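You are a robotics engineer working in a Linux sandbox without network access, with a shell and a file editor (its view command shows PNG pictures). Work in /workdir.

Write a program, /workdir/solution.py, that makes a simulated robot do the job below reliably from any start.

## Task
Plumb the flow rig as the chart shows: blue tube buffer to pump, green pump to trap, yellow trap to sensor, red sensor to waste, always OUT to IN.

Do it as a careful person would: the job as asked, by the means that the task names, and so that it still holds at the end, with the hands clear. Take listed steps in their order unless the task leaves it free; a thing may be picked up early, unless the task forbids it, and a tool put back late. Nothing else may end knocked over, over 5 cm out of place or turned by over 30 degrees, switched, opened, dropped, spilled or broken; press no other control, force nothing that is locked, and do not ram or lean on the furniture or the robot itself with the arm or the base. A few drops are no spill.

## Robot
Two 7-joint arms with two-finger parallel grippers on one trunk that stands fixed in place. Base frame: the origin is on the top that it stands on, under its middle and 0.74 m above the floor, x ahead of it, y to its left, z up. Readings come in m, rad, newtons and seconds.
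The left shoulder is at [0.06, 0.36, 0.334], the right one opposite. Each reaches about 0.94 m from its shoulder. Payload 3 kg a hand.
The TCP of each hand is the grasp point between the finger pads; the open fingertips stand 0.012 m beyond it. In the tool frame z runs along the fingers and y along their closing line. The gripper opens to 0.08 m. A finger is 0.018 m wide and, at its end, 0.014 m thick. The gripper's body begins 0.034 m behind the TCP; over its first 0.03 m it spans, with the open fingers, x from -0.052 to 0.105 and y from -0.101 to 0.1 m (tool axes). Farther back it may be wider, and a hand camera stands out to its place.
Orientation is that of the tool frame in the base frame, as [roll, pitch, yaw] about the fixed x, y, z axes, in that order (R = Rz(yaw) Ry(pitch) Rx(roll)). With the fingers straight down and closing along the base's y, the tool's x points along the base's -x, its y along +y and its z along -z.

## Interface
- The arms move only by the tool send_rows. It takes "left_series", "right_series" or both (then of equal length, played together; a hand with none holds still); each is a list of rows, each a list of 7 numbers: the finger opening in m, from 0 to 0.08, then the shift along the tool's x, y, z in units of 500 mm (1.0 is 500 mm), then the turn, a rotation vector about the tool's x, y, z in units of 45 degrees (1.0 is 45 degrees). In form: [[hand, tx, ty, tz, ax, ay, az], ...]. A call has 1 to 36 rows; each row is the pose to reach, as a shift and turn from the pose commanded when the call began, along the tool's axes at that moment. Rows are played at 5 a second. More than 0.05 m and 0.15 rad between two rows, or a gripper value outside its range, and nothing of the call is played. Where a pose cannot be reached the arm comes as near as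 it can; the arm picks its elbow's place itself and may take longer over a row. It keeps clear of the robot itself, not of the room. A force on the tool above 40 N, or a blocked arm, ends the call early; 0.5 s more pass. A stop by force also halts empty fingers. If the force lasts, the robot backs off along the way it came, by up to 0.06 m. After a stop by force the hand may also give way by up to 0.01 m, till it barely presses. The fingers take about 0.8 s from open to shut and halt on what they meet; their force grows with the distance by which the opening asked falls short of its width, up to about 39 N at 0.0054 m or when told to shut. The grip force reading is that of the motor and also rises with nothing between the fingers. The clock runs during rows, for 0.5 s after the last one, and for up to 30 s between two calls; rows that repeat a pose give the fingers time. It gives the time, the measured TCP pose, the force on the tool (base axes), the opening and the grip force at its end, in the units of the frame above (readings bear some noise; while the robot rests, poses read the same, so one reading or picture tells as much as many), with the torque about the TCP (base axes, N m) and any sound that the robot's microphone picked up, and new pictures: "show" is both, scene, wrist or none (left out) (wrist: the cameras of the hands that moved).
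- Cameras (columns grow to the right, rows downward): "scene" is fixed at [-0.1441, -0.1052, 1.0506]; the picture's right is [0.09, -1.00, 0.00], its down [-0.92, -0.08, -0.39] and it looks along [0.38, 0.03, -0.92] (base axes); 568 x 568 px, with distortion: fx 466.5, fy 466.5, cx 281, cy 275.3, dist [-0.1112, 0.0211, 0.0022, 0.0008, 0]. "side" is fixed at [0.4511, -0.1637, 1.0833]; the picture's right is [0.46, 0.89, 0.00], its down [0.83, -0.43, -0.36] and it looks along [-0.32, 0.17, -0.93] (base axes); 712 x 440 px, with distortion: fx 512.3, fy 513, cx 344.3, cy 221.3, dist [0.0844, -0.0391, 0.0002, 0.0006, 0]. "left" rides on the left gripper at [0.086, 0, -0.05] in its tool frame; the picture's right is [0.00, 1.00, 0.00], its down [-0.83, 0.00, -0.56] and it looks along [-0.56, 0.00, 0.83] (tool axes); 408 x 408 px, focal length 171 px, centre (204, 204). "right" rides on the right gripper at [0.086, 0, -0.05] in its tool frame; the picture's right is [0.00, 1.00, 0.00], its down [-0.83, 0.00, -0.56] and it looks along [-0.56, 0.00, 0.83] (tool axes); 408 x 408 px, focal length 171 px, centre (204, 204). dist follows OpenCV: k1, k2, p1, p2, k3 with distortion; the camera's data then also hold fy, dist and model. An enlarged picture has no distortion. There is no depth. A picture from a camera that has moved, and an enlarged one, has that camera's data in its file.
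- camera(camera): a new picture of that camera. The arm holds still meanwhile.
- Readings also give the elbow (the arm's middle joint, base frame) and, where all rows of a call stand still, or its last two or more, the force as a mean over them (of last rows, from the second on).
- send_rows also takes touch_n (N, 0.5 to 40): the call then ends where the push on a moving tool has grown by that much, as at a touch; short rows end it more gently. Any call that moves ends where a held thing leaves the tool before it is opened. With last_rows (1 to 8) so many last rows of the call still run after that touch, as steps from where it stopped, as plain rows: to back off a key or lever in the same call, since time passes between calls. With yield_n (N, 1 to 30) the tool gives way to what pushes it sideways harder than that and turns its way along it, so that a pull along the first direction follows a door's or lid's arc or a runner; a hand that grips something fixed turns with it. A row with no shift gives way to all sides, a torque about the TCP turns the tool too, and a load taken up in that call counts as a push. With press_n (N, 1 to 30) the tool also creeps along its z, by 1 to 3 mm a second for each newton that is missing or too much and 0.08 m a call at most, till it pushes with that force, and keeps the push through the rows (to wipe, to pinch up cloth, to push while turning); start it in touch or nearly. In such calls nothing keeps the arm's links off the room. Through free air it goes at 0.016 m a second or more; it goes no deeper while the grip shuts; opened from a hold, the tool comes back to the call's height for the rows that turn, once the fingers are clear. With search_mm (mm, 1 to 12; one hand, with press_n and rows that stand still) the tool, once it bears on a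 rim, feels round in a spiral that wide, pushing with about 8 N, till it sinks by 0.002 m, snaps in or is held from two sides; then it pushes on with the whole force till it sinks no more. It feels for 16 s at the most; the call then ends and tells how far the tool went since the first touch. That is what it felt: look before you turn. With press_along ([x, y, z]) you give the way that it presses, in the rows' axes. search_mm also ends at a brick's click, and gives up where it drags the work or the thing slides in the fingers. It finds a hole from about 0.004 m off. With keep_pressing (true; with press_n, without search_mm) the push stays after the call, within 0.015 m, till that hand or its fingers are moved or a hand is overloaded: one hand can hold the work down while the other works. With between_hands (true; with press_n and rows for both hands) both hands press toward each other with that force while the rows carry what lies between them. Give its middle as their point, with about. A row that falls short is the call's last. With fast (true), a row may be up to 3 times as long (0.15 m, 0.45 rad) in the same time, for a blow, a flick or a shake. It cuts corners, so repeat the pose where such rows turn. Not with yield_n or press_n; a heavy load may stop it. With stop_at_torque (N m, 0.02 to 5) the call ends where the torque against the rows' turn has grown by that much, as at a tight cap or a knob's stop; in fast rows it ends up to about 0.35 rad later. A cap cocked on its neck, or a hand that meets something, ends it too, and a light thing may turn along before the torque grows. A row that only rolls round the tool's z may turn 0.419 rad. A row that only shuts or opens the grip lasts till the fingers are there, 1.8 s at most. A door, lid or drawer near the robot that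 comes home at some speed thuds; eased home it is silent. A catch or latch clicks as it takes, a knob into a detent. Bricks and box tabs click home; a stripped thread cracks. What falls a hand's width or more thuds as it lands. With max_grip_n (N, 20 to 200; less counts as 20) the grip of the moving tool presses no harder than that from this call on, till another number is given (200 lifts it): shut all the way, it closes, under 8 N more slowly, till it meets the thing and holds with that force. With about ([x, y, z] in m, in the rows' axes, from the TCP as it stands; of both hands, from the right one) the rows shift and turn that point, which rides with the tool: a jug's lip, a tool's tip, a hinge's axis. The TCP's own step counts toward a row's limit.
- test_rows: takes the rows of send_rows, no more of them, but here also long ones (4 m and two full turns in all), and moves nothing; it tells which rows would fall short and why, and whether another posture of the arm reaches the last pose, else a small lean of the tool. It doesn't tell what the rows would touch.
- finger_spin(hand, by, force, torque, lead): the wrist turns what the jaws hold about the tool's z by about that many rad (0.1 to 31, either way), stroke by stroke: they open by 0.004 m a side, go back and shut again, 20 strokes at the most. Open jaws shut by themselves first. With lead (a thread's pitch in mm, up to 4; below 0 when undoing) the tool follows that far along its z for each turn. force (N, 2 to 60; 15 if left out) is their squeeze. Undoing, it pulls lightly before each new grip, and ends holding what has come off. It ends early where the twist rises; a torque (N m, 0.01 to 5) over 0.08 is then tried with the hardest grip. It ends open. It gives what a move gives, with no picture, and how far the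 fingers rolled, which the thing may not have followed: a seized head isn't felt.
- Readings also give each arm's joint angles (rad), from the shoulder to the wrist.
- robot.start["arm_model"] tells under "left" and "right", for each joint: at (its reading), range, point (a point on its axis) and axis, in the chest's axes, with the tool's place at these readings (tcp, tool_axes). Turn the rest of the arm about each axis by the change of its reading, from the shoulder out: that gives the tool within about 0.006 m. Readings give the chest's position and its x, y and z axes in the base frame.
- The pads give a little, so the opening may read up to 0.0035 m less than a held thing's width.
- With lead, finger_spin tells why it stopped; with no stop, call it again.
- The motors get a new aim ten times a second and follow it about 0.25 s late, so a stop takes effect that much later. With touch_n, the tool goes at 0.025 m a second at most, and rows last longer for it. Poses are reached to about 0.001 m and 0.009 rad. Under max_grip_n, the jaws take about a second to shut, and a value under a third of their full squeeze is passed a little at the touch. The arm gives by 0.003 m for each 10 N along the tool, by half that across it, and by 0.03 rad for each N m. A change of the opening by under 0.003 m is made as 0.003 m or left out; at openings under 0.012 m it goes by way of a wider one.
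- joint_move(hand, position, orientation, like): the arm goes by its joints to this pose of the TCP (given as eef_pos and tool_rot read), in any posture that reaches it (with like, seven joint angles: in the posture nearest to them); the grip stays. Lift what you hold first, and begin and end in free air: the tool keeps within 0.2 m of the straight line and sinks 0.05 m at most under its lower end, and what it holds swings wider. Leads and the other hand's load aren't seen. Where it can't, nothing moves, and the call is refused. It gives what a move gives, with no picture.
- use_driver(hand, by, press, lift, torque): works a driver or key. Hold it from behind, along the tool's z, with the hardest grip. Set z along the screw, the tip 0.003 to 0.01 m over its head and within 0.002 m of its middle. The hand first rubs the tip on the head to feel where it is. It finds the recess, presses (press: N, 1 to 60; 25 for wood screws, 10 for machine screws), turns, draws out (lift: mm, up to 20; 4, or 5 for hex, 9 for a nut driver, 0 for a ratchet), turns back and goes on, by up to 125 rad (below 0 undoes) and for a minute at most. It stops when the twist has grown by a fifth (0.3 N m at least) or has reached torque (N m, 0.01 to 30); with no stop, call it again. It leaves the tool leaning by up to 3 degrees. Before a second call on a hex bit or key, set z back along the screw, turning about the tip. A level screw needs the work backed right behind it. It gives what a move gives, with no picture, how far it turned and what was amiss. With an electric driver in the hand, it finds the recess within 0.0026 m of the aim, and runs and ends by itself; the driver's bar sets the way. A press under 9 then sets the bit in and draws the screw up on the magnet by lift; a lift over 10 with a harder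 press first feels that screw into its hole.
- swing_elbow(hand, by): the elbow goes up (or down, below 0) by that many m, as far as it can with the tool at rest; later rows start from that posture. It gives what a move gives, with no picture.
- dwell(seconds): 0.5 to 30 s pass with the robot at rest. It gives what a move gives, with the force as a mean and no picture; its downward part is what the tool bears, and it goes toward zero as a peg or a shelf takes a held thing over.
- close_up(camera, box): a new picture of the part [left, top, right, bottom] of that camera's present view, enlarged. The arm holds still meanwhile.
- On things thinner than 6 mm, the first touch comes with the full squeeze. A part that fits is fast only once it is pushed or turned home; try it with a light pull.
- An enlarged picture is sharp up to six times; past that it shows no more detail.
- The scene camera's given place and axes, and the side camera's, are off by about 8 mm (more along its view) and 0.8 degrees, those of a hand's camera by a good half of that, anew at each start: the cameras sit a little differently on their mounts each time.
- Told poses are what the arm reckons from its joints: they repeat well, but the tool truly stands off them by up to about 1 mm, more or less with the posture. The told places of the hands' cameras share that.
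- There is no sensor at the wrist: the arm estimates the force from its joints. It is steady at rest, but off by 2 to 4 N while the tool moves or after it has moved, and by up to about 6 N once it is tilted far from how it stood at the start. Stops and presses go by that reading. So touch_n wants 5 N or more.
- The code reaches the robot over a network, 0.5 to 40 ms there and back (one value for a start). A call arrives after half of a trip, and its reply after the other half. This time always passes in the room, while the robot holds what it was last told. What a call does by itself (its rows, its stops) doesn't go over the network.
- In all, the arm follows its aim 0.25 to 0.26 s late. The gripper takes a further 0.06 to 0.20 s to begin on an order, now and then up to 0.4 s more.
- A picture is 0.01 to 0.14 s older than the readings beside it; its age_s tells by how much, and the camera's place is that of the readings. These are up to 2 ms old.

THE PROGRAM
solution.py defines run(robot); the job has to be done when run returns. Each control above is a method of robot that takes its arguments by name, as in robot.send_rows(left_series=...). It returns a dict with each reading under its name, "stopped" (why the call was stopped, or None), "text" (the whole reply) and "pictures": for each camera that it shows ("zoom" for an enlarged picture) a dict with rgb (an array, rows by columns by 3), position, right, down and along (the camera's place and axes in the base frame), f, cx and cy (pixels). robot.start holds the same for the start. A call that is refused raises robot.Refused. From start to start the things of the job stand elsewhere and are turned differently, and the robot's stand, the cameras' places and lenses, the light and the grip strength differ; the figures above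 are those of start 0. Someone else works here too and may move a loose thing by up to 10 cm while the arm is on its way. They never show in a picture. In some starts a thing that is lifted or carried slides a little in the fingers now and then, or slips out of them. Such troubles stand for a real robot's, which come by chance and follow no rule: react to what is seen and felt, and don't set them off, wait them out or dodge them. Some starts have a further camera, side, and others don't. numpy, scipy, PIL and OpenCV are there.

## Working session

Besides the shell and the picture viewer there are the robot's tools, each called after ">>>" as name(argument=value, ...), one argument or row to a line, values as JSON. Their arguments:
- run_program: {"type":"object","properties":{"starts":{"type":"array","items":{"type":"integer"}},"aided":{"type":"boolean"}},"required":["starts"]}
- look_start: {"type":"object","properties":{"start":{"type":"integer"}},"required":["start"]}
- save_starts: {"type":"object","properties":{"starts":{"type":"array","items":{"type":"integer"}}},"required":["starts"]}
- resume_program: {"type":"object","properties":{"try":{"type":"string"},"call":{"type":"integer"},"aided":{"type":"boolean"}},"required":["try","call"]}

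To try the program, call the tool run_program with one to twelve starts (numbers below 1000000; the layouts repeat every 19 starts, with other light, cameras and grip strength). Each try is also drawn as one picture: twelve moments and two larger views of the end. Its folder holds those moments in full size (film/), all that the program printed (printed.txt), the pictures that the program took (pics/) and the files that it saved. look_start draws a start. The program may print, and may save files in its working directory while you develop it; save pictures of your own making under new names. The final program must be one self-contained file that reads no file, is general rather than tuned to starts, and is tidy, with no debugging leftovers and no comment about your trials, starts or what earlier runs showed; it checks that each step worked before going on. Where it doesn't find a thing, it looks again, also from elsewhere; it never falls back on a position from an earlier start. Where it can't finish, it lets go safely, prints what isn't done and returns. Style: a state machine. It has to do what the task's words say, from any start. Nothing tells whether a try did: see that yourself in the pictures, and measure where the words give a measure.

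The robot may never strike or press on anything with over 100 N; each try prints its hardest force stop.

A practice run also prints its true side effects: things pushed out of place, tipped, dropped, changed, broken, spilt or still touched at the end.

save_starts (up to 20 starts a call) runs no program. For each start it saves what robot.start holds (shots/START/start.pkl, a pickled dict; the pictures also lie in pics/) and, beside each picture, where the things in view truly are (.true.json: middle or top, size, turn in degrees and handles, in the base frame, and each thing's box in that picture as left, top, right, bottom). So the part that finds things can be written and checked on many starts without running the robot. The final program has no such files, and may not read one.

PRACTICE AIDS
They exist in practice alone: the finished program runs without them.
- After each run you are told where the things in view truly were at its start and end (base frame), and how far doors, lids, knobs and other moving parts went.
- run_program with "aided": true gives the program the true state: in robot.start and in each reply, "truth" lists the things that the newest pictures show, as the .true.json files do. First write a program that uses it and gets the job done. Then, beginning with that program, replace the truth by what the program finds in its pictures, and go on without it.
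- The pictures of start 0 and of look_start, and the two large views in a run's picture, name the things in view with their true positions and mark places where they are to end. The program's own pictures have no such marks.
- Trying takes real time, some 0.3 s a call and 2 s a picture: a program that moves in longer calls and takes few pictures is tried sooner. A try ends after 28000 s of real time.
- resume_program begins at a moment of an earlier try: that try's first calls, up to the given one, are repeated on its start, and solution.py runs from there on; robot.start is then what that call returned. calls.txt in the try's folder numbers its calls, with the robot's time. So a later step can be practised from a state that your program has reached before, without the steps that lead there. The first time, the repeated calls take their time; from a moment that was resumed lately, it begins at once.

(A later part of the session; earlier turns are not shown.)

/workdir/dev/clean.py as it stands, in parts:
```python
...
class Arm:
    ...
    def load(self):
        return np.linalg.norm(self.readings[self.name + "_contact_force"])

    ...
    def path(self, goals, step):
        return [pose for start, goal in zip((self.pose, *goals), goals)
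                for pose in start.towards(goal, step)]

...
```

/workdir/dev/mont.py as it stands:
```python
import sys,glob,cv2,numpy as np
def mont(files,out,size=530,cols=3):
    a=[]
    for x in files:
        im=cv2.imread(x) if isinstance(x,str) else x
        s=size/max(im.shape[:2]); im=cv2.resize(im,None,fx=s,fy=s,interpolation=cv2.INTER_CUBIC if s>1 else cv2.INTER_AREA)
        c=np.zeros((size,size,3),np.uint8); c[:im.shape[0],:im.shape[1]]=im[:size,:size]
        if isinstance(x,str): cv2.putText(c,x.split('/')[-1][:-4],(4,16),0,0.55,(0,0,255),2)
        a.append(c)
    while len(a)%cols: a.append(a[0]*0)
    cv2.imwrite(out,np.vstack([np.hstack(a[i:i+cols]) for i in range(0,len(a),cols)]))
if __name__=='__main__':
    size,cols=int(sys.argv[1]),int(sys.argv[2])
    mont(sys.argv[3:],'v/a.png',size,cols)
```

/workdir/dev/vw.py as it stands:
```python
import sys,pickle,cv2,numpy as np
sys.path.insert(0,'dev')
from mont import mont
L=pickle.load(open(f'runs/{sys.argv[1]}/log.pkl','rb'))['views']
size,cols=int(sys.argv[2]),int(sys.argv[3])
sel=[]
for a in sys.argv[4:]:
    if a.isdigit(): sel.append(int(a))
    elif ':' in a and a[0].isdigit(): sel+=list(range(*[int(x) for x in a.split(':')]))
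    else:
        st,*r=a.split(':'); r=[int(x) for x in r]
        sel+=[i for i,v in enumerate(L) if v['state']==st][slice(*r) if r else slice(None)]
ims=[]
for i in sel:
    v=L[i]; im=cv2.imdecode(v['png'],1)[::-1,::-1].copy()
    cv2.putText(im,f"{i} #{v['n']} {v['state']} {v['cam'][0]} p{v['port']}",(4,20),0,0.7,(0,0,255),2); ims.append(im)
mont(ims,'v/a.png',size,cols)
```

View /workdir/runs/029_start39/film.png

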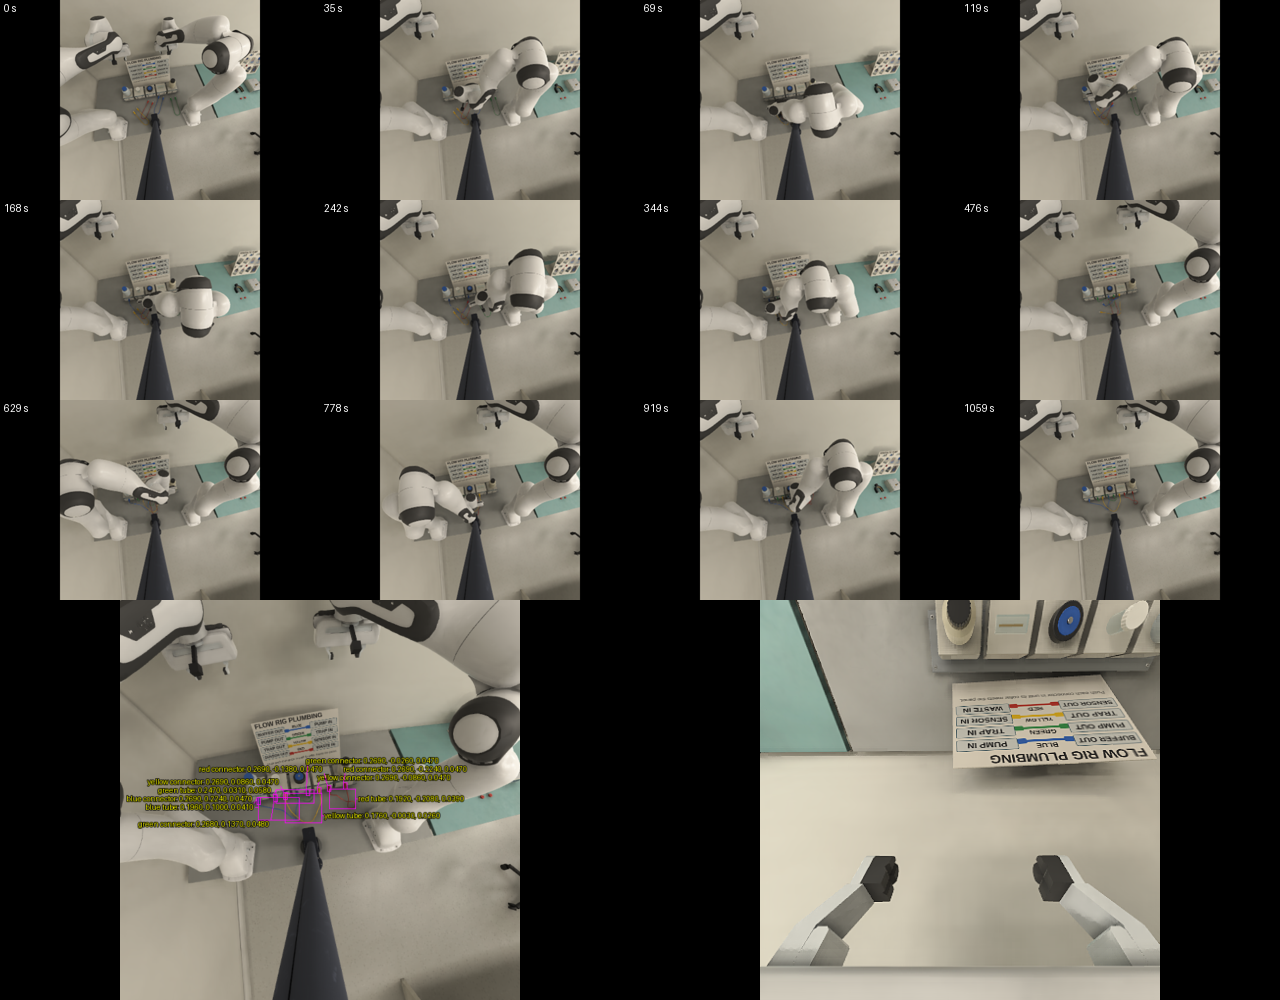

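```bash
cd /workdir && python3 dev/vw.py 029_start38 500 4 seek:0:16
```

```text
(no output)
```

View /workdir/v/a.png

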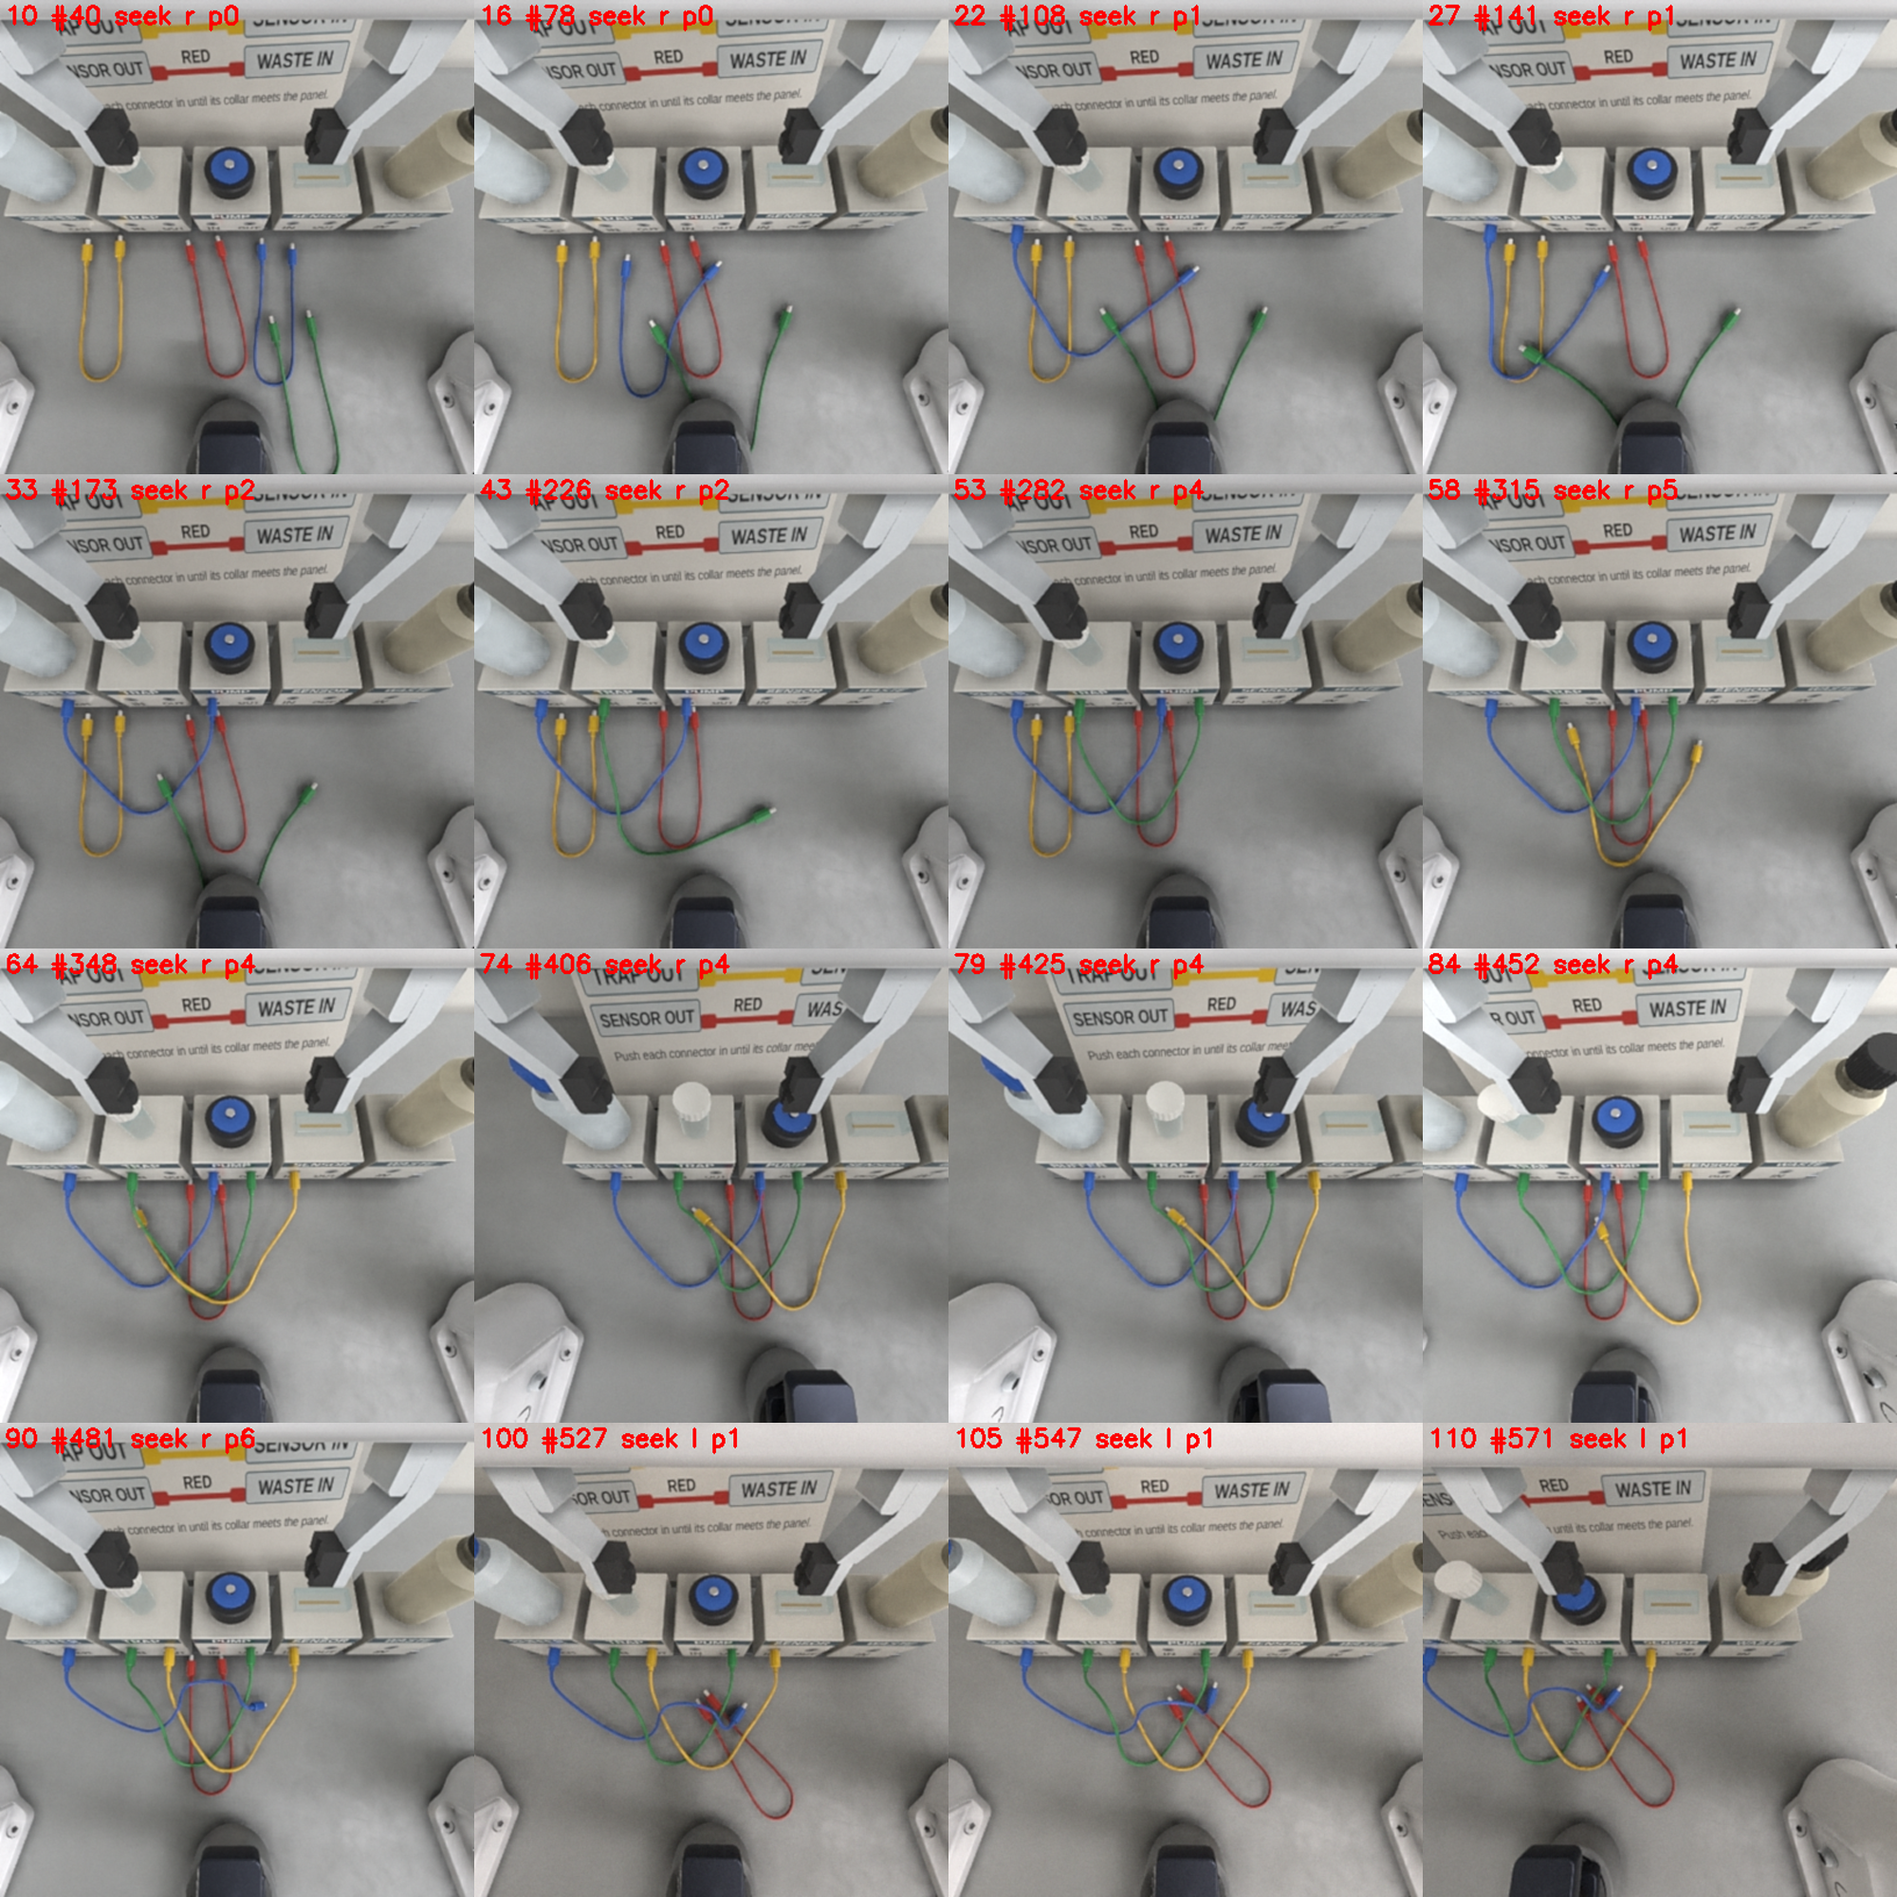

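```bash
cd /workdir && for r in runs/021* runs/024* runs/028* runs/029*; do echo "$(basename $r) $(grep -c '<pop\|heard: .*pop' $r/dev.txt) $(tail -1 $r/printed.txt | cut -c1-230)"; done; cat dev/ld.py; cat dev/gs.py
```

```text
021_start24 0 0:svtP 1:svtP 2:svsvsvs!s!s!s!s!s!s!s!s!s!s!s!s!s!s!s!s!s!s!s!s!s!s!s!s!s!s!!!!! 3:sv!sv!svtLvtLs!svtP 4: 5: 6: 7:
021_start25 0 0:sv!svtP 1:svtPR 2:svtLsvt!L!svtP 3:svtP 4:svtLsvtLsvtLsvtLvsvsvtLsvtLsvtP 5:svtPRI 6:svtLsvtPI 7:svtsvtsvtL!svtLsvtP
021_start26 0 0:svtP 1:svtP 2:svtP 3:svtPR 4:svtsvtsvtsvsvtLsvtLsvtPRI 5:svtP 6:svtLsvtPI 7:svtLsvtP
021_start27 4 0:svtLsvtLsvtLsvtsvsvtLsvtLsvtP 1:svtPsvtLsvtLsvtP 2:svtPsvtsvtLsIsvtLsvtPsvtL 3:svtP 4:svtLvtLsvtLsvtP 5:svtLvtPsvtLsvtPP!svtsII 6: 7:svtLsI
021_start28 0 0:svtP 1:svtP 2:svtP 3:svtPR 4:svtP!svtLsvtsvsvtLsvtLvtLsvtLsvtsvtLsvtLsvtLsvsvsvtP 5:svtLsvtLsvtsvtsvtLvtP 6:svtLvtPI 7:sv!svt!LsvtP
021_start29 1 0:svtP 1:svtP 2:svtsvtPR!I 3:svtP 4:svsvtLsvtP 5:svtPsvtsvtP 6:svtPI 7:svtLsvtP
024_start30 1 0:svtLvtP 1:svtPR 2:svtLsvtP 3:svtP 4:svtP 5:svtP 6:svsvtL!svtP!svsvsvsvsvsvtLsvsvsvsvsvsvsvssvsvsvsvsvsvsvsvsvsvsvsvsvsvsvtsvtLsII 7:svtLvtLvtPsvsvtsvsvtLsvsvtP
024_start31 2 0:svtLvtP 1:svtLvtPRI 2:svtPsvtPRI 3:svtPsvtPP 4:svtsvtLsIsvtLsvtP 5:svtPsvtP 6:svtPPLvtP 7:svtLsvtLvtP
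024_start32 0 0:svtP 1:svtLsvtP 2:svtLvtPR 3:svtPR 4:svtP 5:svsvtLsvtPRI 6:svtLsvtPI 7:svsvtL!svtP
024_start33 0 0:svtLvtP 1:svtP 2:svtLsvtLvtP 3:sv!svtP 4:svsvsvsvsvsvsvsvsvsvsvsvsvsvsvsvssvtP 5:svsvsvsvsvsvsvsvsvsvsvsvsvsvsvsvssvtLsvtPI 6:svtLsvtP 7:svtLsvtP
024_start34 0 0:svtP 1:svtLsvsvsvsvsvsvsvsvsvsvsvsvsvsvsvssvsvsvsvsvsvsvsvsvsvtLsvtLsvtLsvtLsvtLsv 2:svtP 3:svtLvtP 4:svsvtsvsvsvsvsvsvsvsvsvsvsvsvsvsvs 5:svtP 6:svtsvtLsvtP 7:svtP
024_start35 0 0:svtP 1:svtP 2:svtP 3:svtP 4:svsvsvsvsvsvsvsvsvsvsvsvsvsvsvsvssvsvsvsvsvsvsvsvsvsvsvsvsvsvsvsvs 5:svsvsvsvsvsvsvsvsvsvsvsvsvsvsvsvssvt 6:svtLsvtP 7:svtLsvt!LsvtP
024_start36 1 0:svtP 1:svtLsvtPsvtLsvtPI 2:svtP 3:svtP 4:svsvtLsvtP 5:svsvtL!svtP 6:svtLsvtPI 7:svt!sI!svtLsvtP
024_start37 0 0:svtLvtP 1:svtP 2:svtLsvsvtLsvtLsvtP 3:svtP 4:svtP 5:svtLvtP 6:svtLsvtPI 7:svtLsvtsvtLvtLvtP
028_start49 1 0:svtLvtP 1:svtP 2:svtP 3:svtLsvtPsvtPI 4:svtL!svtL!svsvtLsvtLsvtLsvtLsvtLsvtLsvtLsvtLsvtLsvtLs!s!s!s!s!s!s!s!svtsvtsvtLssvtPI!IRI 5:svtLsvtLsvtP 6:svtLsvtP 7:svtLsvtLsvtP
028_start50 2 0:svtLvtPR!I 1:svsvtPsvtL!svsvtsvtLsIsvtP 2:s!s!s!s!s!s!s!s!s!s!s!s!s!s!s!s!s!svtP 3:svtPsvtLvtP 4:svtLsvtLvtPIR 5:svtLsvsvtP 6:svtLsvtLvtPLsvtP 7:svtLsvtLsvtLsvtLsvtP
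028_start52 2 0:svtLvtP 1:svsvtP 2:s!s!s!s!s!s!s!s!s!s!s!svtLsvtPs!s!s!s!s!sv!svtP 3:svtPsvtLsvtP 4:svtLsvtLsvtLvsvtP 5:svtLsvtLsvtLsvtP 6:svsvtsvtsvtPI 7:svtLsvtL!svtL!svtL!sIsvtLsvtLsvtP
028_start53 0 0:svtP 1:svtLsvtLvtP 2:svtP 3:svtLvtP 4:svtLsvtLsvtLvtP 5:svtP 6:svtLsvsvsvsvsvsvsvsvsvsvsvsvsvsvsvssvsvsvsvsvsvsvsvsvsvsvsvsvsvsvsvsI 7:svtLvtP
028_start54 0 0:svtP 1:svtPRI 2:s!s!s!s!s!s!s!s!s!s!svtP 3:svtP 4:svtLsvtP 5:svtLsvsvtsvtLsvtP 6:svtsvtsvtLsvtLsvtPI 7:svtsvtLsvtLvtP
028_start55 0 0:svtP! 1:svtLsvtsvtLsvsvtLvtLsvtLsvtP 2:svtP 3:svtPPLsvtP 4:sv!svsvtLvtP! 5:svtLsvtP 6:svtLsvtPI 7:svtLsvtLsvtP
029_start38 1 0:svtP!LsvtP 1:svtLsvtPsvtsvtsvtsfsvtL!svtLs!s!s!s!s!s!s!s!s!s!s!s!s!s!s!s!s!s!s!s!s!s!s!s!s!s!s!s!!!!! 2:svtLvtP 3:svtLvtP 4:svtLvtLsvtsvtLsvtP 5:svtLsvtP 6: 7:svtLsI
029_start39 1 0:svtLsvtPsvtL!sfsvtP 1:svtLsvtP 2:svtP 3:svtLsvtP 4:svtsvtLsvtPRI 5:svt!svtPIRI 6:svtLvsvtLsvtLsvtP 7:svtLsvtLsvtL!svtLsvtLsvtP
029_start40 1 0:svtP 1:svtPsvtPPPLvsvtLsvtsvtsvsftLsvtLsvtLvsvtLsvtsvtL!sfsvtLsvtLs 2:svtP 3:svtLsvtP 4:svtLsvtLvtLsvtP 5:svtLsvtLsvtLsvtP 6: 7:svtLsIsvsvtLsvsvsvtsvtLvtLsvtLsvtLsvtL
029_start42 0 0:svtP 1:svtLsvtPR 2:svtP 3:svtLsvtP 4:svtsvsvtsftLsvtP 5:svtLsvtPRI 6:svtLsvtPI 7:svtLsvtP
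029_start43 0 0:svtP 1:svtP 2:svtPRI 3:svtLsvtP 4:svtLvtP 5:svtP 6:svtLvtPI 7:svtLsvtL!svtLsvtP
029_start44 1 0:svtP 1:svsvtPsvtLsvtP 2:svtLsvtLsvtLsvtP 3:svtL!svtP 4:svtLsvtLsvtLsvtLsvtLsvsvsvsfsvsvsvsfsvsvsvssvtLsIsvtLsvtL 5:svtP 6:svtsvtLsvtsvtLsvtsvtLsvtsvtL!sftLsvtsvtsvtsftsvtsvtsvts 7:svtLsvtP
import sys,pickle,time,glob; sys.path.insert(0,'dev')
exec(open('src/a_model.py').read()+open('src/b_see.py').read()+open('src/c_plan.py').read()+open('src/d_move.py').read())
from mont import mont
np.set_printoptions(precision=1,suppress=True,linewidth=190)
def load(run): return pickle.load(open(f'runs/{run}/log.pkl','rb'))['views']
def mk(v,mount=None):
    return View(dict(v,rgb=cv2.imdecode(v['png'],1)[...,::-1]),v['axes'],v['mount'] if mount is None else mount,v['white'])
def true_conns(v,colour=None):
    out=[]
    for t in v['truth'] or []:
        if t['name']==(colour or v['colour'])+' connector':
            out.append(Connector(np.array(t['centre']),attitude(t['yaw']+90,t['tilt']-90)[:,0]))
    return out
def bgr(V): return (V.rgb[...,::-1]*255).clip(0,255).astype(np.uint8).copy()
def draw(im,V,c,col):
    px=grid(np.arange(408.),np.arange(408.)).reshape(-1,2)
    m=(outline_distance(V,c,px)<0).reshape(408,408).T.astype(np.uint8)
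    cv2.drawContours(im,cv2.findContours(m,cv2.RETR_LIST,cv2.CHAIN_APPROX_NONE)[0],-1,col,1)
import subprocess,re,glob,sys,numpy as np
rows=[]
for d in sorted(glob.glob('runs/0*_start*')):
    run=d[5:]
    if run[:3] not in sys.argv[1:]: continue
    t=subprocess.run(['python3','dev/sum.py',run],capture_output=True,text=True).stdout
    for l in t.split('\n'):
        m=re.search(r'G\(y(-?\d+) t(-?\d+) s(-?\d+) \$([\d.]+)( plug)?( side(-?\d+),(-?\d+))?\)(.*)',l)
        if not m: continue
        rest=m[9]; w=re.search(r' w([\d.]+)',rest)
        if not w: continue
        w=float(w[1]); s=int(m[3]); side=np.hypot(int(m[7] or 0),int(m[8] or 0))
        ok=(9<w<13.5) if s>-21 else 1.5<w<(13.5 if s>-30 else 7.5)
        rows.append((run,s,side,float(m[4]),bool(m[5]),ok,w,'snap' in rest,'caught' in rest,'pop' in rest,l))
def st(name,f):
    r=[x for x in rows if f(x)]
    print(f"{name:34s} n={len(r):3d} held={sum(x[5] for x in r):3d} empty={sum(x[6]<1.5 for x in r):2d} short={sum(x[6]>14 for x in r):2d} plugfit={sum(x[4] and x[5] for x in r):3d} snap={sum(x[7] for x in r):3d} caught={sum(x[8] for x in r)} pop={sum(x[9] for x in r)}")
for nm,g in (('collar',lambda s:s>-21),('short',lambda s:-85<s<=-21),('long',lambda s:s<=-85)):
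    for a,b in ((0,.1),(.1,16),(16,26),(26,99)): st(f'{nm} side {a}-{b}',lambda x:g(x[1]) and a<=x[2]<b)
    for a,b in ((0,2),(2,4),(4,6),(6,8),(8,99)): st(f'   {nm} cost {a}-{b}',lambda x:g(x[1]) and a<=x[3]<b)
```

```bash
cd /workdir && for r in runs/024* runs/028* runs/029*; do echo "== $(basename $r)"; python3 dev/sum.py $(basename $r) | grep ' y:' | cut -c1-190 | head -9; done
```

```text
== 024_start30
#237 y:SENSI r v44 c(167,233,6 h36 p0 q94) c(196,194,6 h36 p0 q81) G(y36 t22 s-7 $0.9 plug side14,-19) w11.9 aim48 P <snap@261>
#270 y:TRAPO r v50 c(185,230,6 h72 p0 q93) G(y72 t26 s-11 $1.5 plug) w11.5 aim54 P <snap@330>
== 024_start31
#321 y:SENSI r v43 c(216,184,6 h-5 p0 q94) c(211,134,6 h-6 p0 q85) G(y-5 t13 s-7 $3.5 plug side7,-7) w11.6 aim47 P <snap@345>
#353 y:TRAPO r v49 c(246,125,7 h62 p-5 q89) G(y-49 t-28 s-141 $10.7 side-18,-16) touch w0.0 <pop@372>
#375 y:TRAPO r v54 c(240,107,8 h28 p-9 q89) G(y24 t13 s-45 $4.8 side5,-11) w3.0 L(161,-15,26 y-0 t3) [INSPECT]
#477 y:TRAPO l v75 c(235,18,6 h35 p0 q88) G(y28 t-0 s-105 $5.3) w2.7 L(102,-135,38 y0 t-10)
#504 y:TRAPO l v80 c(187,-119,6 h-39 p0 q90) G(y-39 t13 s-7 $0.2 plug) w11.6 aim84 P <snap@528>
#738 y:SENSI l v118 c(199,-85,7 h-34 p-4 q83) G(y-14 t7 s-7 $0.5 plug) w11.6 aim122 P <snap@762> [RESEAT] [INSPECT] [FINISH]
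== 024_start32
#323 y:SENSI r v44 c(255,206,6 h2 p0 q93) c(256,156,6 h2 p0 q89) G(y4 t13 s-69 $4.7)
#339 y:SENSI r v49 c(255,206,6 h2 p0 q93) c(256,156,6 h2 p0 q88) G(y5 t13 s-69 $4.7) w2.6 L(139,-60,34 y0 t3)
#366 y:SENSI r v54 c(220,-52,6 h-11 p0 q92) G(y-11 t18 s-7 $0.1 plug) w11.5 aim58 P <snap@390>
#399 y:TRAPO r v60 c(175,153,6 h46 p0 q91) G(y46 t13 s-7 $2.2 plug) w11.5 aim64 P <snap@423>
== 024_start33
#289 y:SENSI r v52 c(176,243,6 h18 p0 q94) c(183,199,7 h20 p-3 q82)
#421 y:SENSI r v56 c(176,243,6 h18 p0 q95) c(183,199,7 h20 p-3 q82)
#553 y:SENSI r v60 c(176,243,6 h18 p0 q94) c(183,199,6 h20 p0 q82)
#685 y:SENSI r v64 c(176,243,6 h18 p0 q94) c(183,199,7 h20 p-3 q82)
#817 y:SENSI r v68 c(176,243,6 h18 p0 q94) c(182,199,7 h20 p-3 q82)
#949 y:SENSI r v72 c(176,243,6 h18 p0 q95) c(183,199,7 h20 p-3 q82)
#1081 y:SENSI r v76 c(176,243,6 h18 p0 q95) c(183,199,7 h20 p-3 q82)
#1213 y:SENSI r v80 c(176,243,6 h18 p0 q95) c(183,199,7 h20 p-3 q82)
#1345 y:SENSI r v84 c(176,243,6 h18 p0 q94) c(183,199,7 h20 p-3 q82)
== 024_start34
#481 y:SENSI r v98 c(228,199,6 h16 p0 q94) c(236,160,6 h20 p0 q92) G(y16 t26 s-11 $3.8 plug side2,-6) w11.5 aim102 P <snap@505>
#514 y:TRAPO r v104 c(257,137,8 h31 p8 q88)
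#530 y:TRAPO l v108 c(256,136,8 h30 p7 q91) G(y18 t-0 s-69 $6.2 side25,-23) touch w0.0
#551 y:TRAPO l v113 c(201,207,8 h63 p7 q69)
#586 y:TRAPO r v117
#598 y:TRAPO r v121
#610 y:TRAPO r v125
#622 y:TRAPO r v129
#634 y:TRAPO r v133
== 024_start35
#172 y:SENSI r v35 c(175,243,6 h13 p0 q94) c(182,200,7 h17 p-4 q84)
#304 y:SENSI r v39 c(175,243,6 h13 p0 q94) c(182,200,7 h17 p-5 q84)
#436 y:SENSI r v43 c(175,243,6 h13 p0 q94) c(182,200,7 h17 p-5 q84)
#568 y:SENSI r v47 c(175,243,6 h13 p0 q94) c(181,200,7 h17 p-5 q84)
#700 y:SENSI r v51 c(175,243,6 h13 p0 q94) c(182,200,7 h17 p-4 q84)
#832 y:SENSI r v55 c(175,243,6 h13 p0 q95) c(182,200,7 h17 p-4 q84)
#964 y:SENSI r v59 c(175,243,6 h13 p0 q94) c(181,200,7 h17 p-5 q85)
#1096 y:SENSI r v63 c(175,243,6 h13 p0 q94) c(182,200,7 h17 p-5 q84)
#1228 y:SENSI r v67 c(176,243,6 h13 p0 q94) c(182,200,7 h17 p-5 q84)
== 024_start36
#207 y:SENSI r v40 c(136,226,6 h33 p0 q94) c(163,184,7 h34 p-3 q80)
#339 y:SENSI r v44 c(136,226,6 h33 p0 q94) c(163,184,7 h34 p-3 q80) G(y26 t-28 s-69 $5.1) w1.6 L(135,-61,46 y-0 t-28) !the connector slipped out [RECOVER]
#476 y:SENSI r v49 c(186,-19,29 h28 p18 q90) G(y28 t18 s-7 $0.3 plug) w11.6 aim53 P <snap@500>
#505 y:TRAPO r v55 c(119,137,6 h66 p0 q90) G(y47 t-28 s-105 $6.4)
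#521 y:TRAPO r v60 c(119,137,6 h66 p0 q91) G(y48 t-28 s-105 $6.5) w2.4 L(99,-46,19 y-0 t-28)
#548 y:TRAPO r v65 c(186,17,16 h36 p-4 q92) G(y66 t18 s-7 $2.0 plug side-5,2) w11.8 aim69 P <snap@572>
== 024_start37
#299 y:SENSI r v59 c(119,181,6 h10 p0 q93) c(127,135,6 h12 p0 q81) G(y2 t-15 s-16 $2.4) w12.0 L(154,-30,16 y-0 t-15)
#323 y:SENSI r v63 c(174,-28,6 h-5 p0 q92) G(y-5 t7 s-7 $0.1 plug) w11.6 aim67 P <snap@347>
#352 y:TRAPO r v69 c(100,130,6 h75 p0 q93) G(y75 t7 s-11 $2.5 plug) w11.6 aim73 P <snap@376>
== 028_start49
#228 y:SENSI r v45 c(167,234,6 h36 p0 q93) c(195,194,6 h35 p0 q76) G(y31 t-15 s-152 $6.1) w2.5 L(109,-60,39 y-0 t-25)
#268 y:SENSI l v50 c(118,132,6 h74 p0 q93) c(130,76,10 h87 p-8 q89) G(y42 t-28 s-84 $5.9) w2.7 L(122,-119,17 y-0 t-28)
#296 y:SENSI l v55 c(191,-74,6 h36 p0 q92) G(y36 t7 s-7 $0.0 plug) w11.5 aim59 P <snap@320>
#325 y:TRAPO l v61 c(116,89,6 h71 p0 q93) G(y41 t-15 s-16 $9.2) touch w11.5 L(148,-11,28 y24 t-15) !the tube is caught [RECOVER]
#354 y:TRAPO l v66 c(168,5,11 h49 p4 q87) G(y49 t-0 s-1 $2.8 side5,6) w11.7 L(182,-70,29 y29 t-2) !the tube is caught [RECOVER]
#387 y:TRAPO l v71 c(169,-15,6 h56 p0 q92)
#403 y:TRAPO r v75 c(169,-15,6 h56 p0 q91) G(y63 t-15 s-133 $6.5) w2.4 L(122,-47,41 y30 t-25)
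#433 y:TRAPO r v80 c(225,32,6 h42 p0 q82) G(y41 t-28 s-146 $6.3) w1.9 L(144,-50,21 y30 t-28)
#460 y:TRAPO r v85 c(260,34,6 h41 p0 q82) G(y23 t-15 s-159 $6.3) w2.5 L(147,-48,40 y30 t-25)
== 028_start50
#338 y:SENSI r v43 c(216,184,6 h-6 p0 q93) c(211,135,6 h-6 p0 q83) G(y-3 t-28 s-136 $5.9) w2.4 L(105,-61,21 y0 t-28)
#365 y:SENSI r v48 c(176,103,7 h57 p-3 q84) c(199,42,10 h51 p0 q80) G(y31 t22 s-7 $4.2 plug side-20,2) moved[3.0, 2.7]q0.92
#384 y:SENSI r v53 c(176,104,8 h56 p-8 q84) c(199,42,10 h50 p-1 q79) G(y40 t26 s-7 $3.9 plug side-6,-5) w11.9 aim57 P <snap@408>
#418 y:TRAPO r v59 c(196,119,6 h50 p0 q91) G(y49 t-0 s-75 $6.2 side-19,6) touch w2.7 L(133,60,35 y0 t-10)
#445 y:TRAPO r v64 c(219,68,6 h8 p0 q90) G(y8 t13 s-7 $6.6 plug) touch w11.6 L(198,30,19 y-0 t13)
#469 y:TRAPO r <pop@471> v68 c(235,37,6 h-9 p0 q93) G(y1 t13 s-7 $6.4 plug) w12.2 aim72 P <snap@501> [INSPECT]
== 028_start52
#327 y:SENSI r v48 c(176,244,6 h18 p0 q94) c(183,200,6 h20 p0 q83) G(y-13 t-28 s-156 $6.5) w2.9 L(106,-59,21 y-0 t-28)
#358 y:SENSI l v53 c(126,88,8 h94 p-9 q93) c(95,134,7 h83 p-3 q91) G(y-67 t-15 s5 $8.7) w11.8 L(208,-89,16 y-165 t-18)
#401 y:SENSI l v58 c(143,19,10 h117 p-12 q91) c(183,-10,6 h175 p0 q89) G(y31 t13 s-91 $5.7 side-4,-9) w2.7 L(120,-157,34 y-15 t3)
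#428 y:SENSI l v63 c(176,-149,6 h49 p0 q92) G(y19 t7 s-7 $0.8 plug) w11.7 aim67 P <snap@452>
#457 y:TRAPO l v69 c(132,23,11 h105 p-8 q90) G(y-14 t-28 s-175 $6.5) w2.3 L(159,-94,19 y-45 t-28)
#484 y:TRAPO l v74 c(113,33,8 h125 p-6 q90) G(y9 t-28 s-174 $6.4) w2.1 L(152,-68,41 y45 t-38)
#513 y:TRAPO l v79 c(96,76,8 h120 p-8 q91) G(y-20 t-28 s5 $6.6) w11.8 L(211,-135,19 y180 t-26)
#537 y:TRAPO l v83 c(205,-125,12 h-10 p11 q89)
#620 y:TRAPO r v87 c(205,-125,11 h-3 p-27 q90) G(y-3 t-15 s-7 $0.1 plug) w11.7 aim91 P <snap@644>
== 028_start53
#246 y:SENSI r v48 c(229,200,6 h16 p0 q94) c(240,150,7 h17 p-4 q85) G(y17 t18 s-11 $8.7 plug side-7,23) w11.8 aim52 P <snap@270>
#278 y:TRAPO r v54 c(270,204,8 h54 p-10 q88) G(y42 t13 s-123 $5.6) w2.9 L(146,-49,35 y30 t3)
#306 y:TRAPO r v59 c(183,134,11 h99 p-30 q93) G(y-51 t-0 s-7 $5.2) w11.8 L(184,128,28 y-51 t-0)
#432 y:TRAPO r v64 c(179,131,11 h118 p-27 q91) G(y108 t-28 s5 $5.3) w12.0 L(208,60,16 y-0 t-1)
#456 y:TRAPO r v68 c(230,74,10 h28 p-23 q90) G(y8 t7 s-7 $1.7 plug side1,-6) w11.5 aim72 P <snap@480>
== 028_start54
#243 y:SENSI r v35 c(176,243,6 h13 p0 q94) c(182,200,8 h17 p-6 q82) G(y-12 t-28 s-149 $6.9) w2.5 L(105,-61,16 y0 t-28)
#270 y:SENSI r v40
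#282 y:SENSI r v44 c(228,160,8 h-9 p-8 q88) c(232,109,9 h-4 p-15 q80) G(y-13 t-15 s-154 $6.1) w0.0
#302 y:SENSI r v49 c(229,160,8 h-7 p-8 q90) c(233,108,9 h-3 p-16 q88) G(y-3 t-15 s-115 $5.7) w2.9 L(106,90,15 y-0 t-15)
#329 y:SENSI r v54 c(219,84,7 h-6 p-5 q92) c(220,148,7 h8 p-3 q89) G(y-6 t13 s-7 $3.3 plug) w11.5 aim58 P <snap@353>
#361 y:TRAPO r v60 c(206,146,7 h42 p-3 q89) G(y44 t-0 s-44 $5.1 side-12,13) w2.2 L(188,74,17 y-0 t-0)
#388 y:TRAPO r v65 c(219,90,9 h37 p-14 q91) G(y7 t13 s-7 $0.7 plug) w11.5 aim69 P <snap@412>
== 028_start55
#434 y:SENSI r v76 c(136,225,6 h33 p0 q94) c(160,177,7 h31 p-3 q74) G(y32 t-0 s-70 $4.9) w3.0 L(139,-60,33 y-0 t-10)
#461 y:SENSI r v81 c(208,-67,6 h4 p0 q93) G(y4 t13 s-7 $0.0 plug) w11.8 aim85 P <snap@485>
#497 y:TRAPO l v87 c(100,100,8 h74 p5 q92) G(y64 t-0 s5 $4.8) !the hand doesn't get over the co [RECOVER]
#520 y:TRAPO l v91 c(100,100,9 h74 p4 q92)
#536 y:TRAPO r v95 c(99,102,7 h73 p4 q88) G(y73 t-15 s-1 $4.5) w12.0 L(203,75,18 y-0 t-9)
#560 y:TRAPO r v99 c(201,86,11 h52 p-17 q91) G(y42 t7 s-11 $0.6 plug) w11.6 aim103 P <snap@585> !the force on the tool passed its [RECOVER]
== 029_start38
#282 y:SENSI r v54 c(255,173,6 h5 p0 q91) c(250,222,6 h6 p0 q80) G(y8 t13 s-29 $4.3) w4.8 L(176,-60,16 y-0 t13)->205,-60
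#315 y:SENSI r v59 c(205,-62,7 h-18 p-3 q91) G(y-18 t13 s-7 $0.0 plug) w11.7 aim63 P <snap@340>
#348 y:TRAPO r v65 c(222,140,8 h31 p-7 q77) G(y31 t18 s-11 $1.8 plug side-12,21) w11.4 aim69 L(188,90,23 y0 t15)->205,90
#376 y:TRAPO r v70 c(194,102,9 h46 p-13 q77) G(y16 t7 s-1 $3.8 side-31,-9) w11.7 L(217,90,17 y0 t19)->220,90
#406 y:TRAPO r v75 c(223,106,10 h47 p-18 q88) G(y7 t7 s-7 $4.9 plug side27,-21) touch w51.0
#425 y:TRAPO r v80 c(223,107,10 h47 p-19 q88) G(y31 t13 s-35 $5.4 side16,-11) w3.0 L(172,16,24 y0 t3)->205,15
#452 y:TRAPO r v85 c(204,38,8 h29 p-11 q82) G(y19 t7 s-11 $1.5 plug side-23,-8) w11.7 aim89 P <snap@476> <pop@480>
== 029_start39
#295 y:SENSI r v51 c(142,193,6 h30 p0 q94) c(170,156,7 h32 p-3 q94) G(y2 t13 s-7 $1.9 plug side-32,-1) w11.8 !the tube is caught [RECOVER]
#322 y:SENSI r v56 c(162,205,6 h41 p0 q91) c(199,146,7 h31 p-3 q89) G(y-9 t18 s-7 $4.3 plug side-27,35) w11.9 <pop@366> aim60 P <snap@372> [INSPECT]
#471 y:TRAPO r v80 c(233,144,6 h59 p0 q83) G(y39 t13 s-68 $6.0 side8,-9) w0.0
#491 y:TRAPO r v85 c(236,129,7 h51 p-4 q87) G(y41 t13 s-86 $5.9 side4,-5) w2.7 L(165,58,28 y-15 t3)->225,70
#518 y:TRAPO r v90 c(231,85,8 h31 p-8 q91) G(y1 t18 s-7 $1.0 plug) w11.7 aim94 P <snap@543>
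== 029_start40
#204 y:SENSI r v40 c(131,192,6 h-18 p0 q91) c(113,150,7 h-15 p-3 q89) G(y-14 t-28 s-45 $4.5) w2.1 L(161,91,21 y0 t-28)->205,90
#231 y:SENSI r v45 c(152,201,6 h47 p0 q89) c(183,139,12 h44 p-34 q84) G(y44 t-0 s-1 $4.1 side10,35) w11.8 L(226,90,18 y-0 t24)->230,90
#261 y:SENSI r v50 c(158,212,6 h48 p0 q90) G(y48 t13 s-47 $5.6) w2.3 L(161,-60,28 y-0 t3)->205,-60
#288 y:SENSI r v55 c(208,-67,6 h-31 p0 q91) G(y-21 t18 s-11 $0.4 plug) w11.6 aim59 P <snap@312>
#320 y:TRAPO r v61 c(223,108,8 h36 p7 q90) G(y46 t-15 s-112 $6.2) w2.5 L(119,-14,29 y30 t-26)->196,60
#347 y:TRAPO r v66 c(171,73,31 h73 p31 q84) G(y73 t26 s-7 $2.4) w11.8 L(218,60,14 y-0 t-5)->220,60
#371 y:TRAPO r v70 c(216,88,7 h41 p-3 q89) G(y45 t-0 s-72 $5.1) w2.7 L(150,14,29 y-15 t-10)->207,12
#398 y:TRAPO r v75 c(203,47,8 h36 p8 q82) G(y26 t18 s-11 $1.8 plug side-31,-9) w11.6 aim79 P <snap@422> <pop, thud@426>
== 029_start42
#281 y:SENSI r v45 c(260,204,6 h2 p0 q93) c(262,154,6 h2 p0 q89) G(y4 t13 s-61 $4.8 side-0,6) w3.0 L(170,90,20 y-0 t13)->231,91
#308 y:SENSI r v50 c(265,203,6 h7 p0 q94) c(228,86,9 h-5 p-12 q93) G(y-5 t13 s-7 $0.0 plug) w11.5 aim54 P <snap@332>
#343 y:TRAPO r v56 c(247,156,7 h34 p-5 q85) G(y37 t-0 s-68 $6.0 side-14,19) w0.0
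#363 y:TRAPO r v61
#378 y:TRAPO r v65 c(245,154,8 h41 p-7 q88) G(y27 t13 s-52 $6.4 side-11,21) w0.0
#398 y:TRAPO r FOLLOW v70 c(-4,106,21 h140 p0 q0) G(y-44 t-0 s-234 $10.9) w2.8 L(197,-104,28 y0 t10)->42,39
#433 y:TRAPO r v75 c(168,105,14 h79 p-14 q95) G(y109 t7 s-7 $3.0 plug side-3,8) w11.5 aim79 P <snap@457>
== 029_start43
#198 y:SENSI r v40 c(180,174,6 h16 p0 q91) c(196,126,6 h17 p0 q81) G(y-13 t7 s-7 $4.2 plug side17,-35) w11.8 aim44 P <snap@222>
#227 y:TRAPO r v46 c(202,166,7 h56 p-4 q90) G(y36 t7 s-16 $3.6 side-30,1) w11.8 L(214,75,16 y0 t12)->230,75
#251 y:TRAPO r v50 c(233,94,10 h5 p-18 q90) G(y5 t7 s-11 $1.5 plug side1,-12) w11.5 aim54 P <snap@275>
== 029_start44
#366 y:SENSI r v60 c(184,154,6 h31 p0 q94) c(157,195,6 h33 p0 q92) G(y31 t13 s-7 $0.0 plug) w11.9 aim64 P <snap@390>
#398 y:TRAPO r v66 c(237,207,6 h63 p0 q91) G(y32 t13 s-60 $5.6 side-3,5) w3.2 L(162,59,34 y0 t2)->219,60
#425 y:TRAPO r v71 c(233,40,9 h-27 p-17 q80) G(y-50 t-0 s-73 $5.2) w2.5 L(172,59,20 y15 t0)->231,62
#452 y:TRAPO r v76 c(244,81,11 h10 p-25 q92) G(y-10 t18 s-7 $3.7) w11.5 L(221,75,21 y-0 t34)->229,75
#485 y:TRAPO r v81 c(244,77,10 h1 p-21 q89) G(y1 t13 s-11 $0.9 plug) w11.5 aim85 None L(196,0,32 y-0 t24)->204,-0
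#520 y:TRAPO r v87 c(225,-1,11 h-37 p-28 q87) G(y-36 t13 s-61 $5.0) w2.9 L(146,-45,29 y0 t3)->205,-44
#547 y:TRAPO r v92
#562 y:TRAPO r v96
#574 y:TRAPO r v100
```

```bash
cd /workdir && cat > dev/ov.py <<'EOF'
# overview pictures at the first seek of the n-th plugging, for several runs
import sys,pickle,cv2,numpy as np,glob
sys.path.insert(0,'dev')
from mont import mont
ns=[int(x) for x in sys.argv[1].split(',')]
ims=[]
for pat in sys.argv[2:]:
  for d in sorted(glob.glob(f'runs/{pat}*')):
    L=pickle.load(open(d+'/log.pkl','rb'))['views']
    for n in ns:
        vs=[(i,v) for i,v in enumerate(L) if v['state']=='seek' and len(v['plugged'])==n]
        if not vs: ims.append(np.zeros((230,408,3),np.uint8)); continue
        i,v=vs[0]; im=cv2.imdecode(v['png'],1)[::-1,::-1].copy()[160:390]
        cv2.putText(im,f"{d[5:]} v{i} n{n}",(4,20),0,0.6,(0,0,255),2); ims.append(im)
cols=4
while len(ims)%cols: ims.append(ims[0]*0)
im=np.vstack([np.hstack(ims[i:i+cols]) for i in range(0,len(ims),cols)])
cv2.imwrite('v/a.png',cv2.resize(im,None,fx=1.15,fy=1.15,interpolation=cv2.INTER_CUBIC))
EOF
python3 dev/ov.py 4,5 028 029
```

```text
(no output)
```

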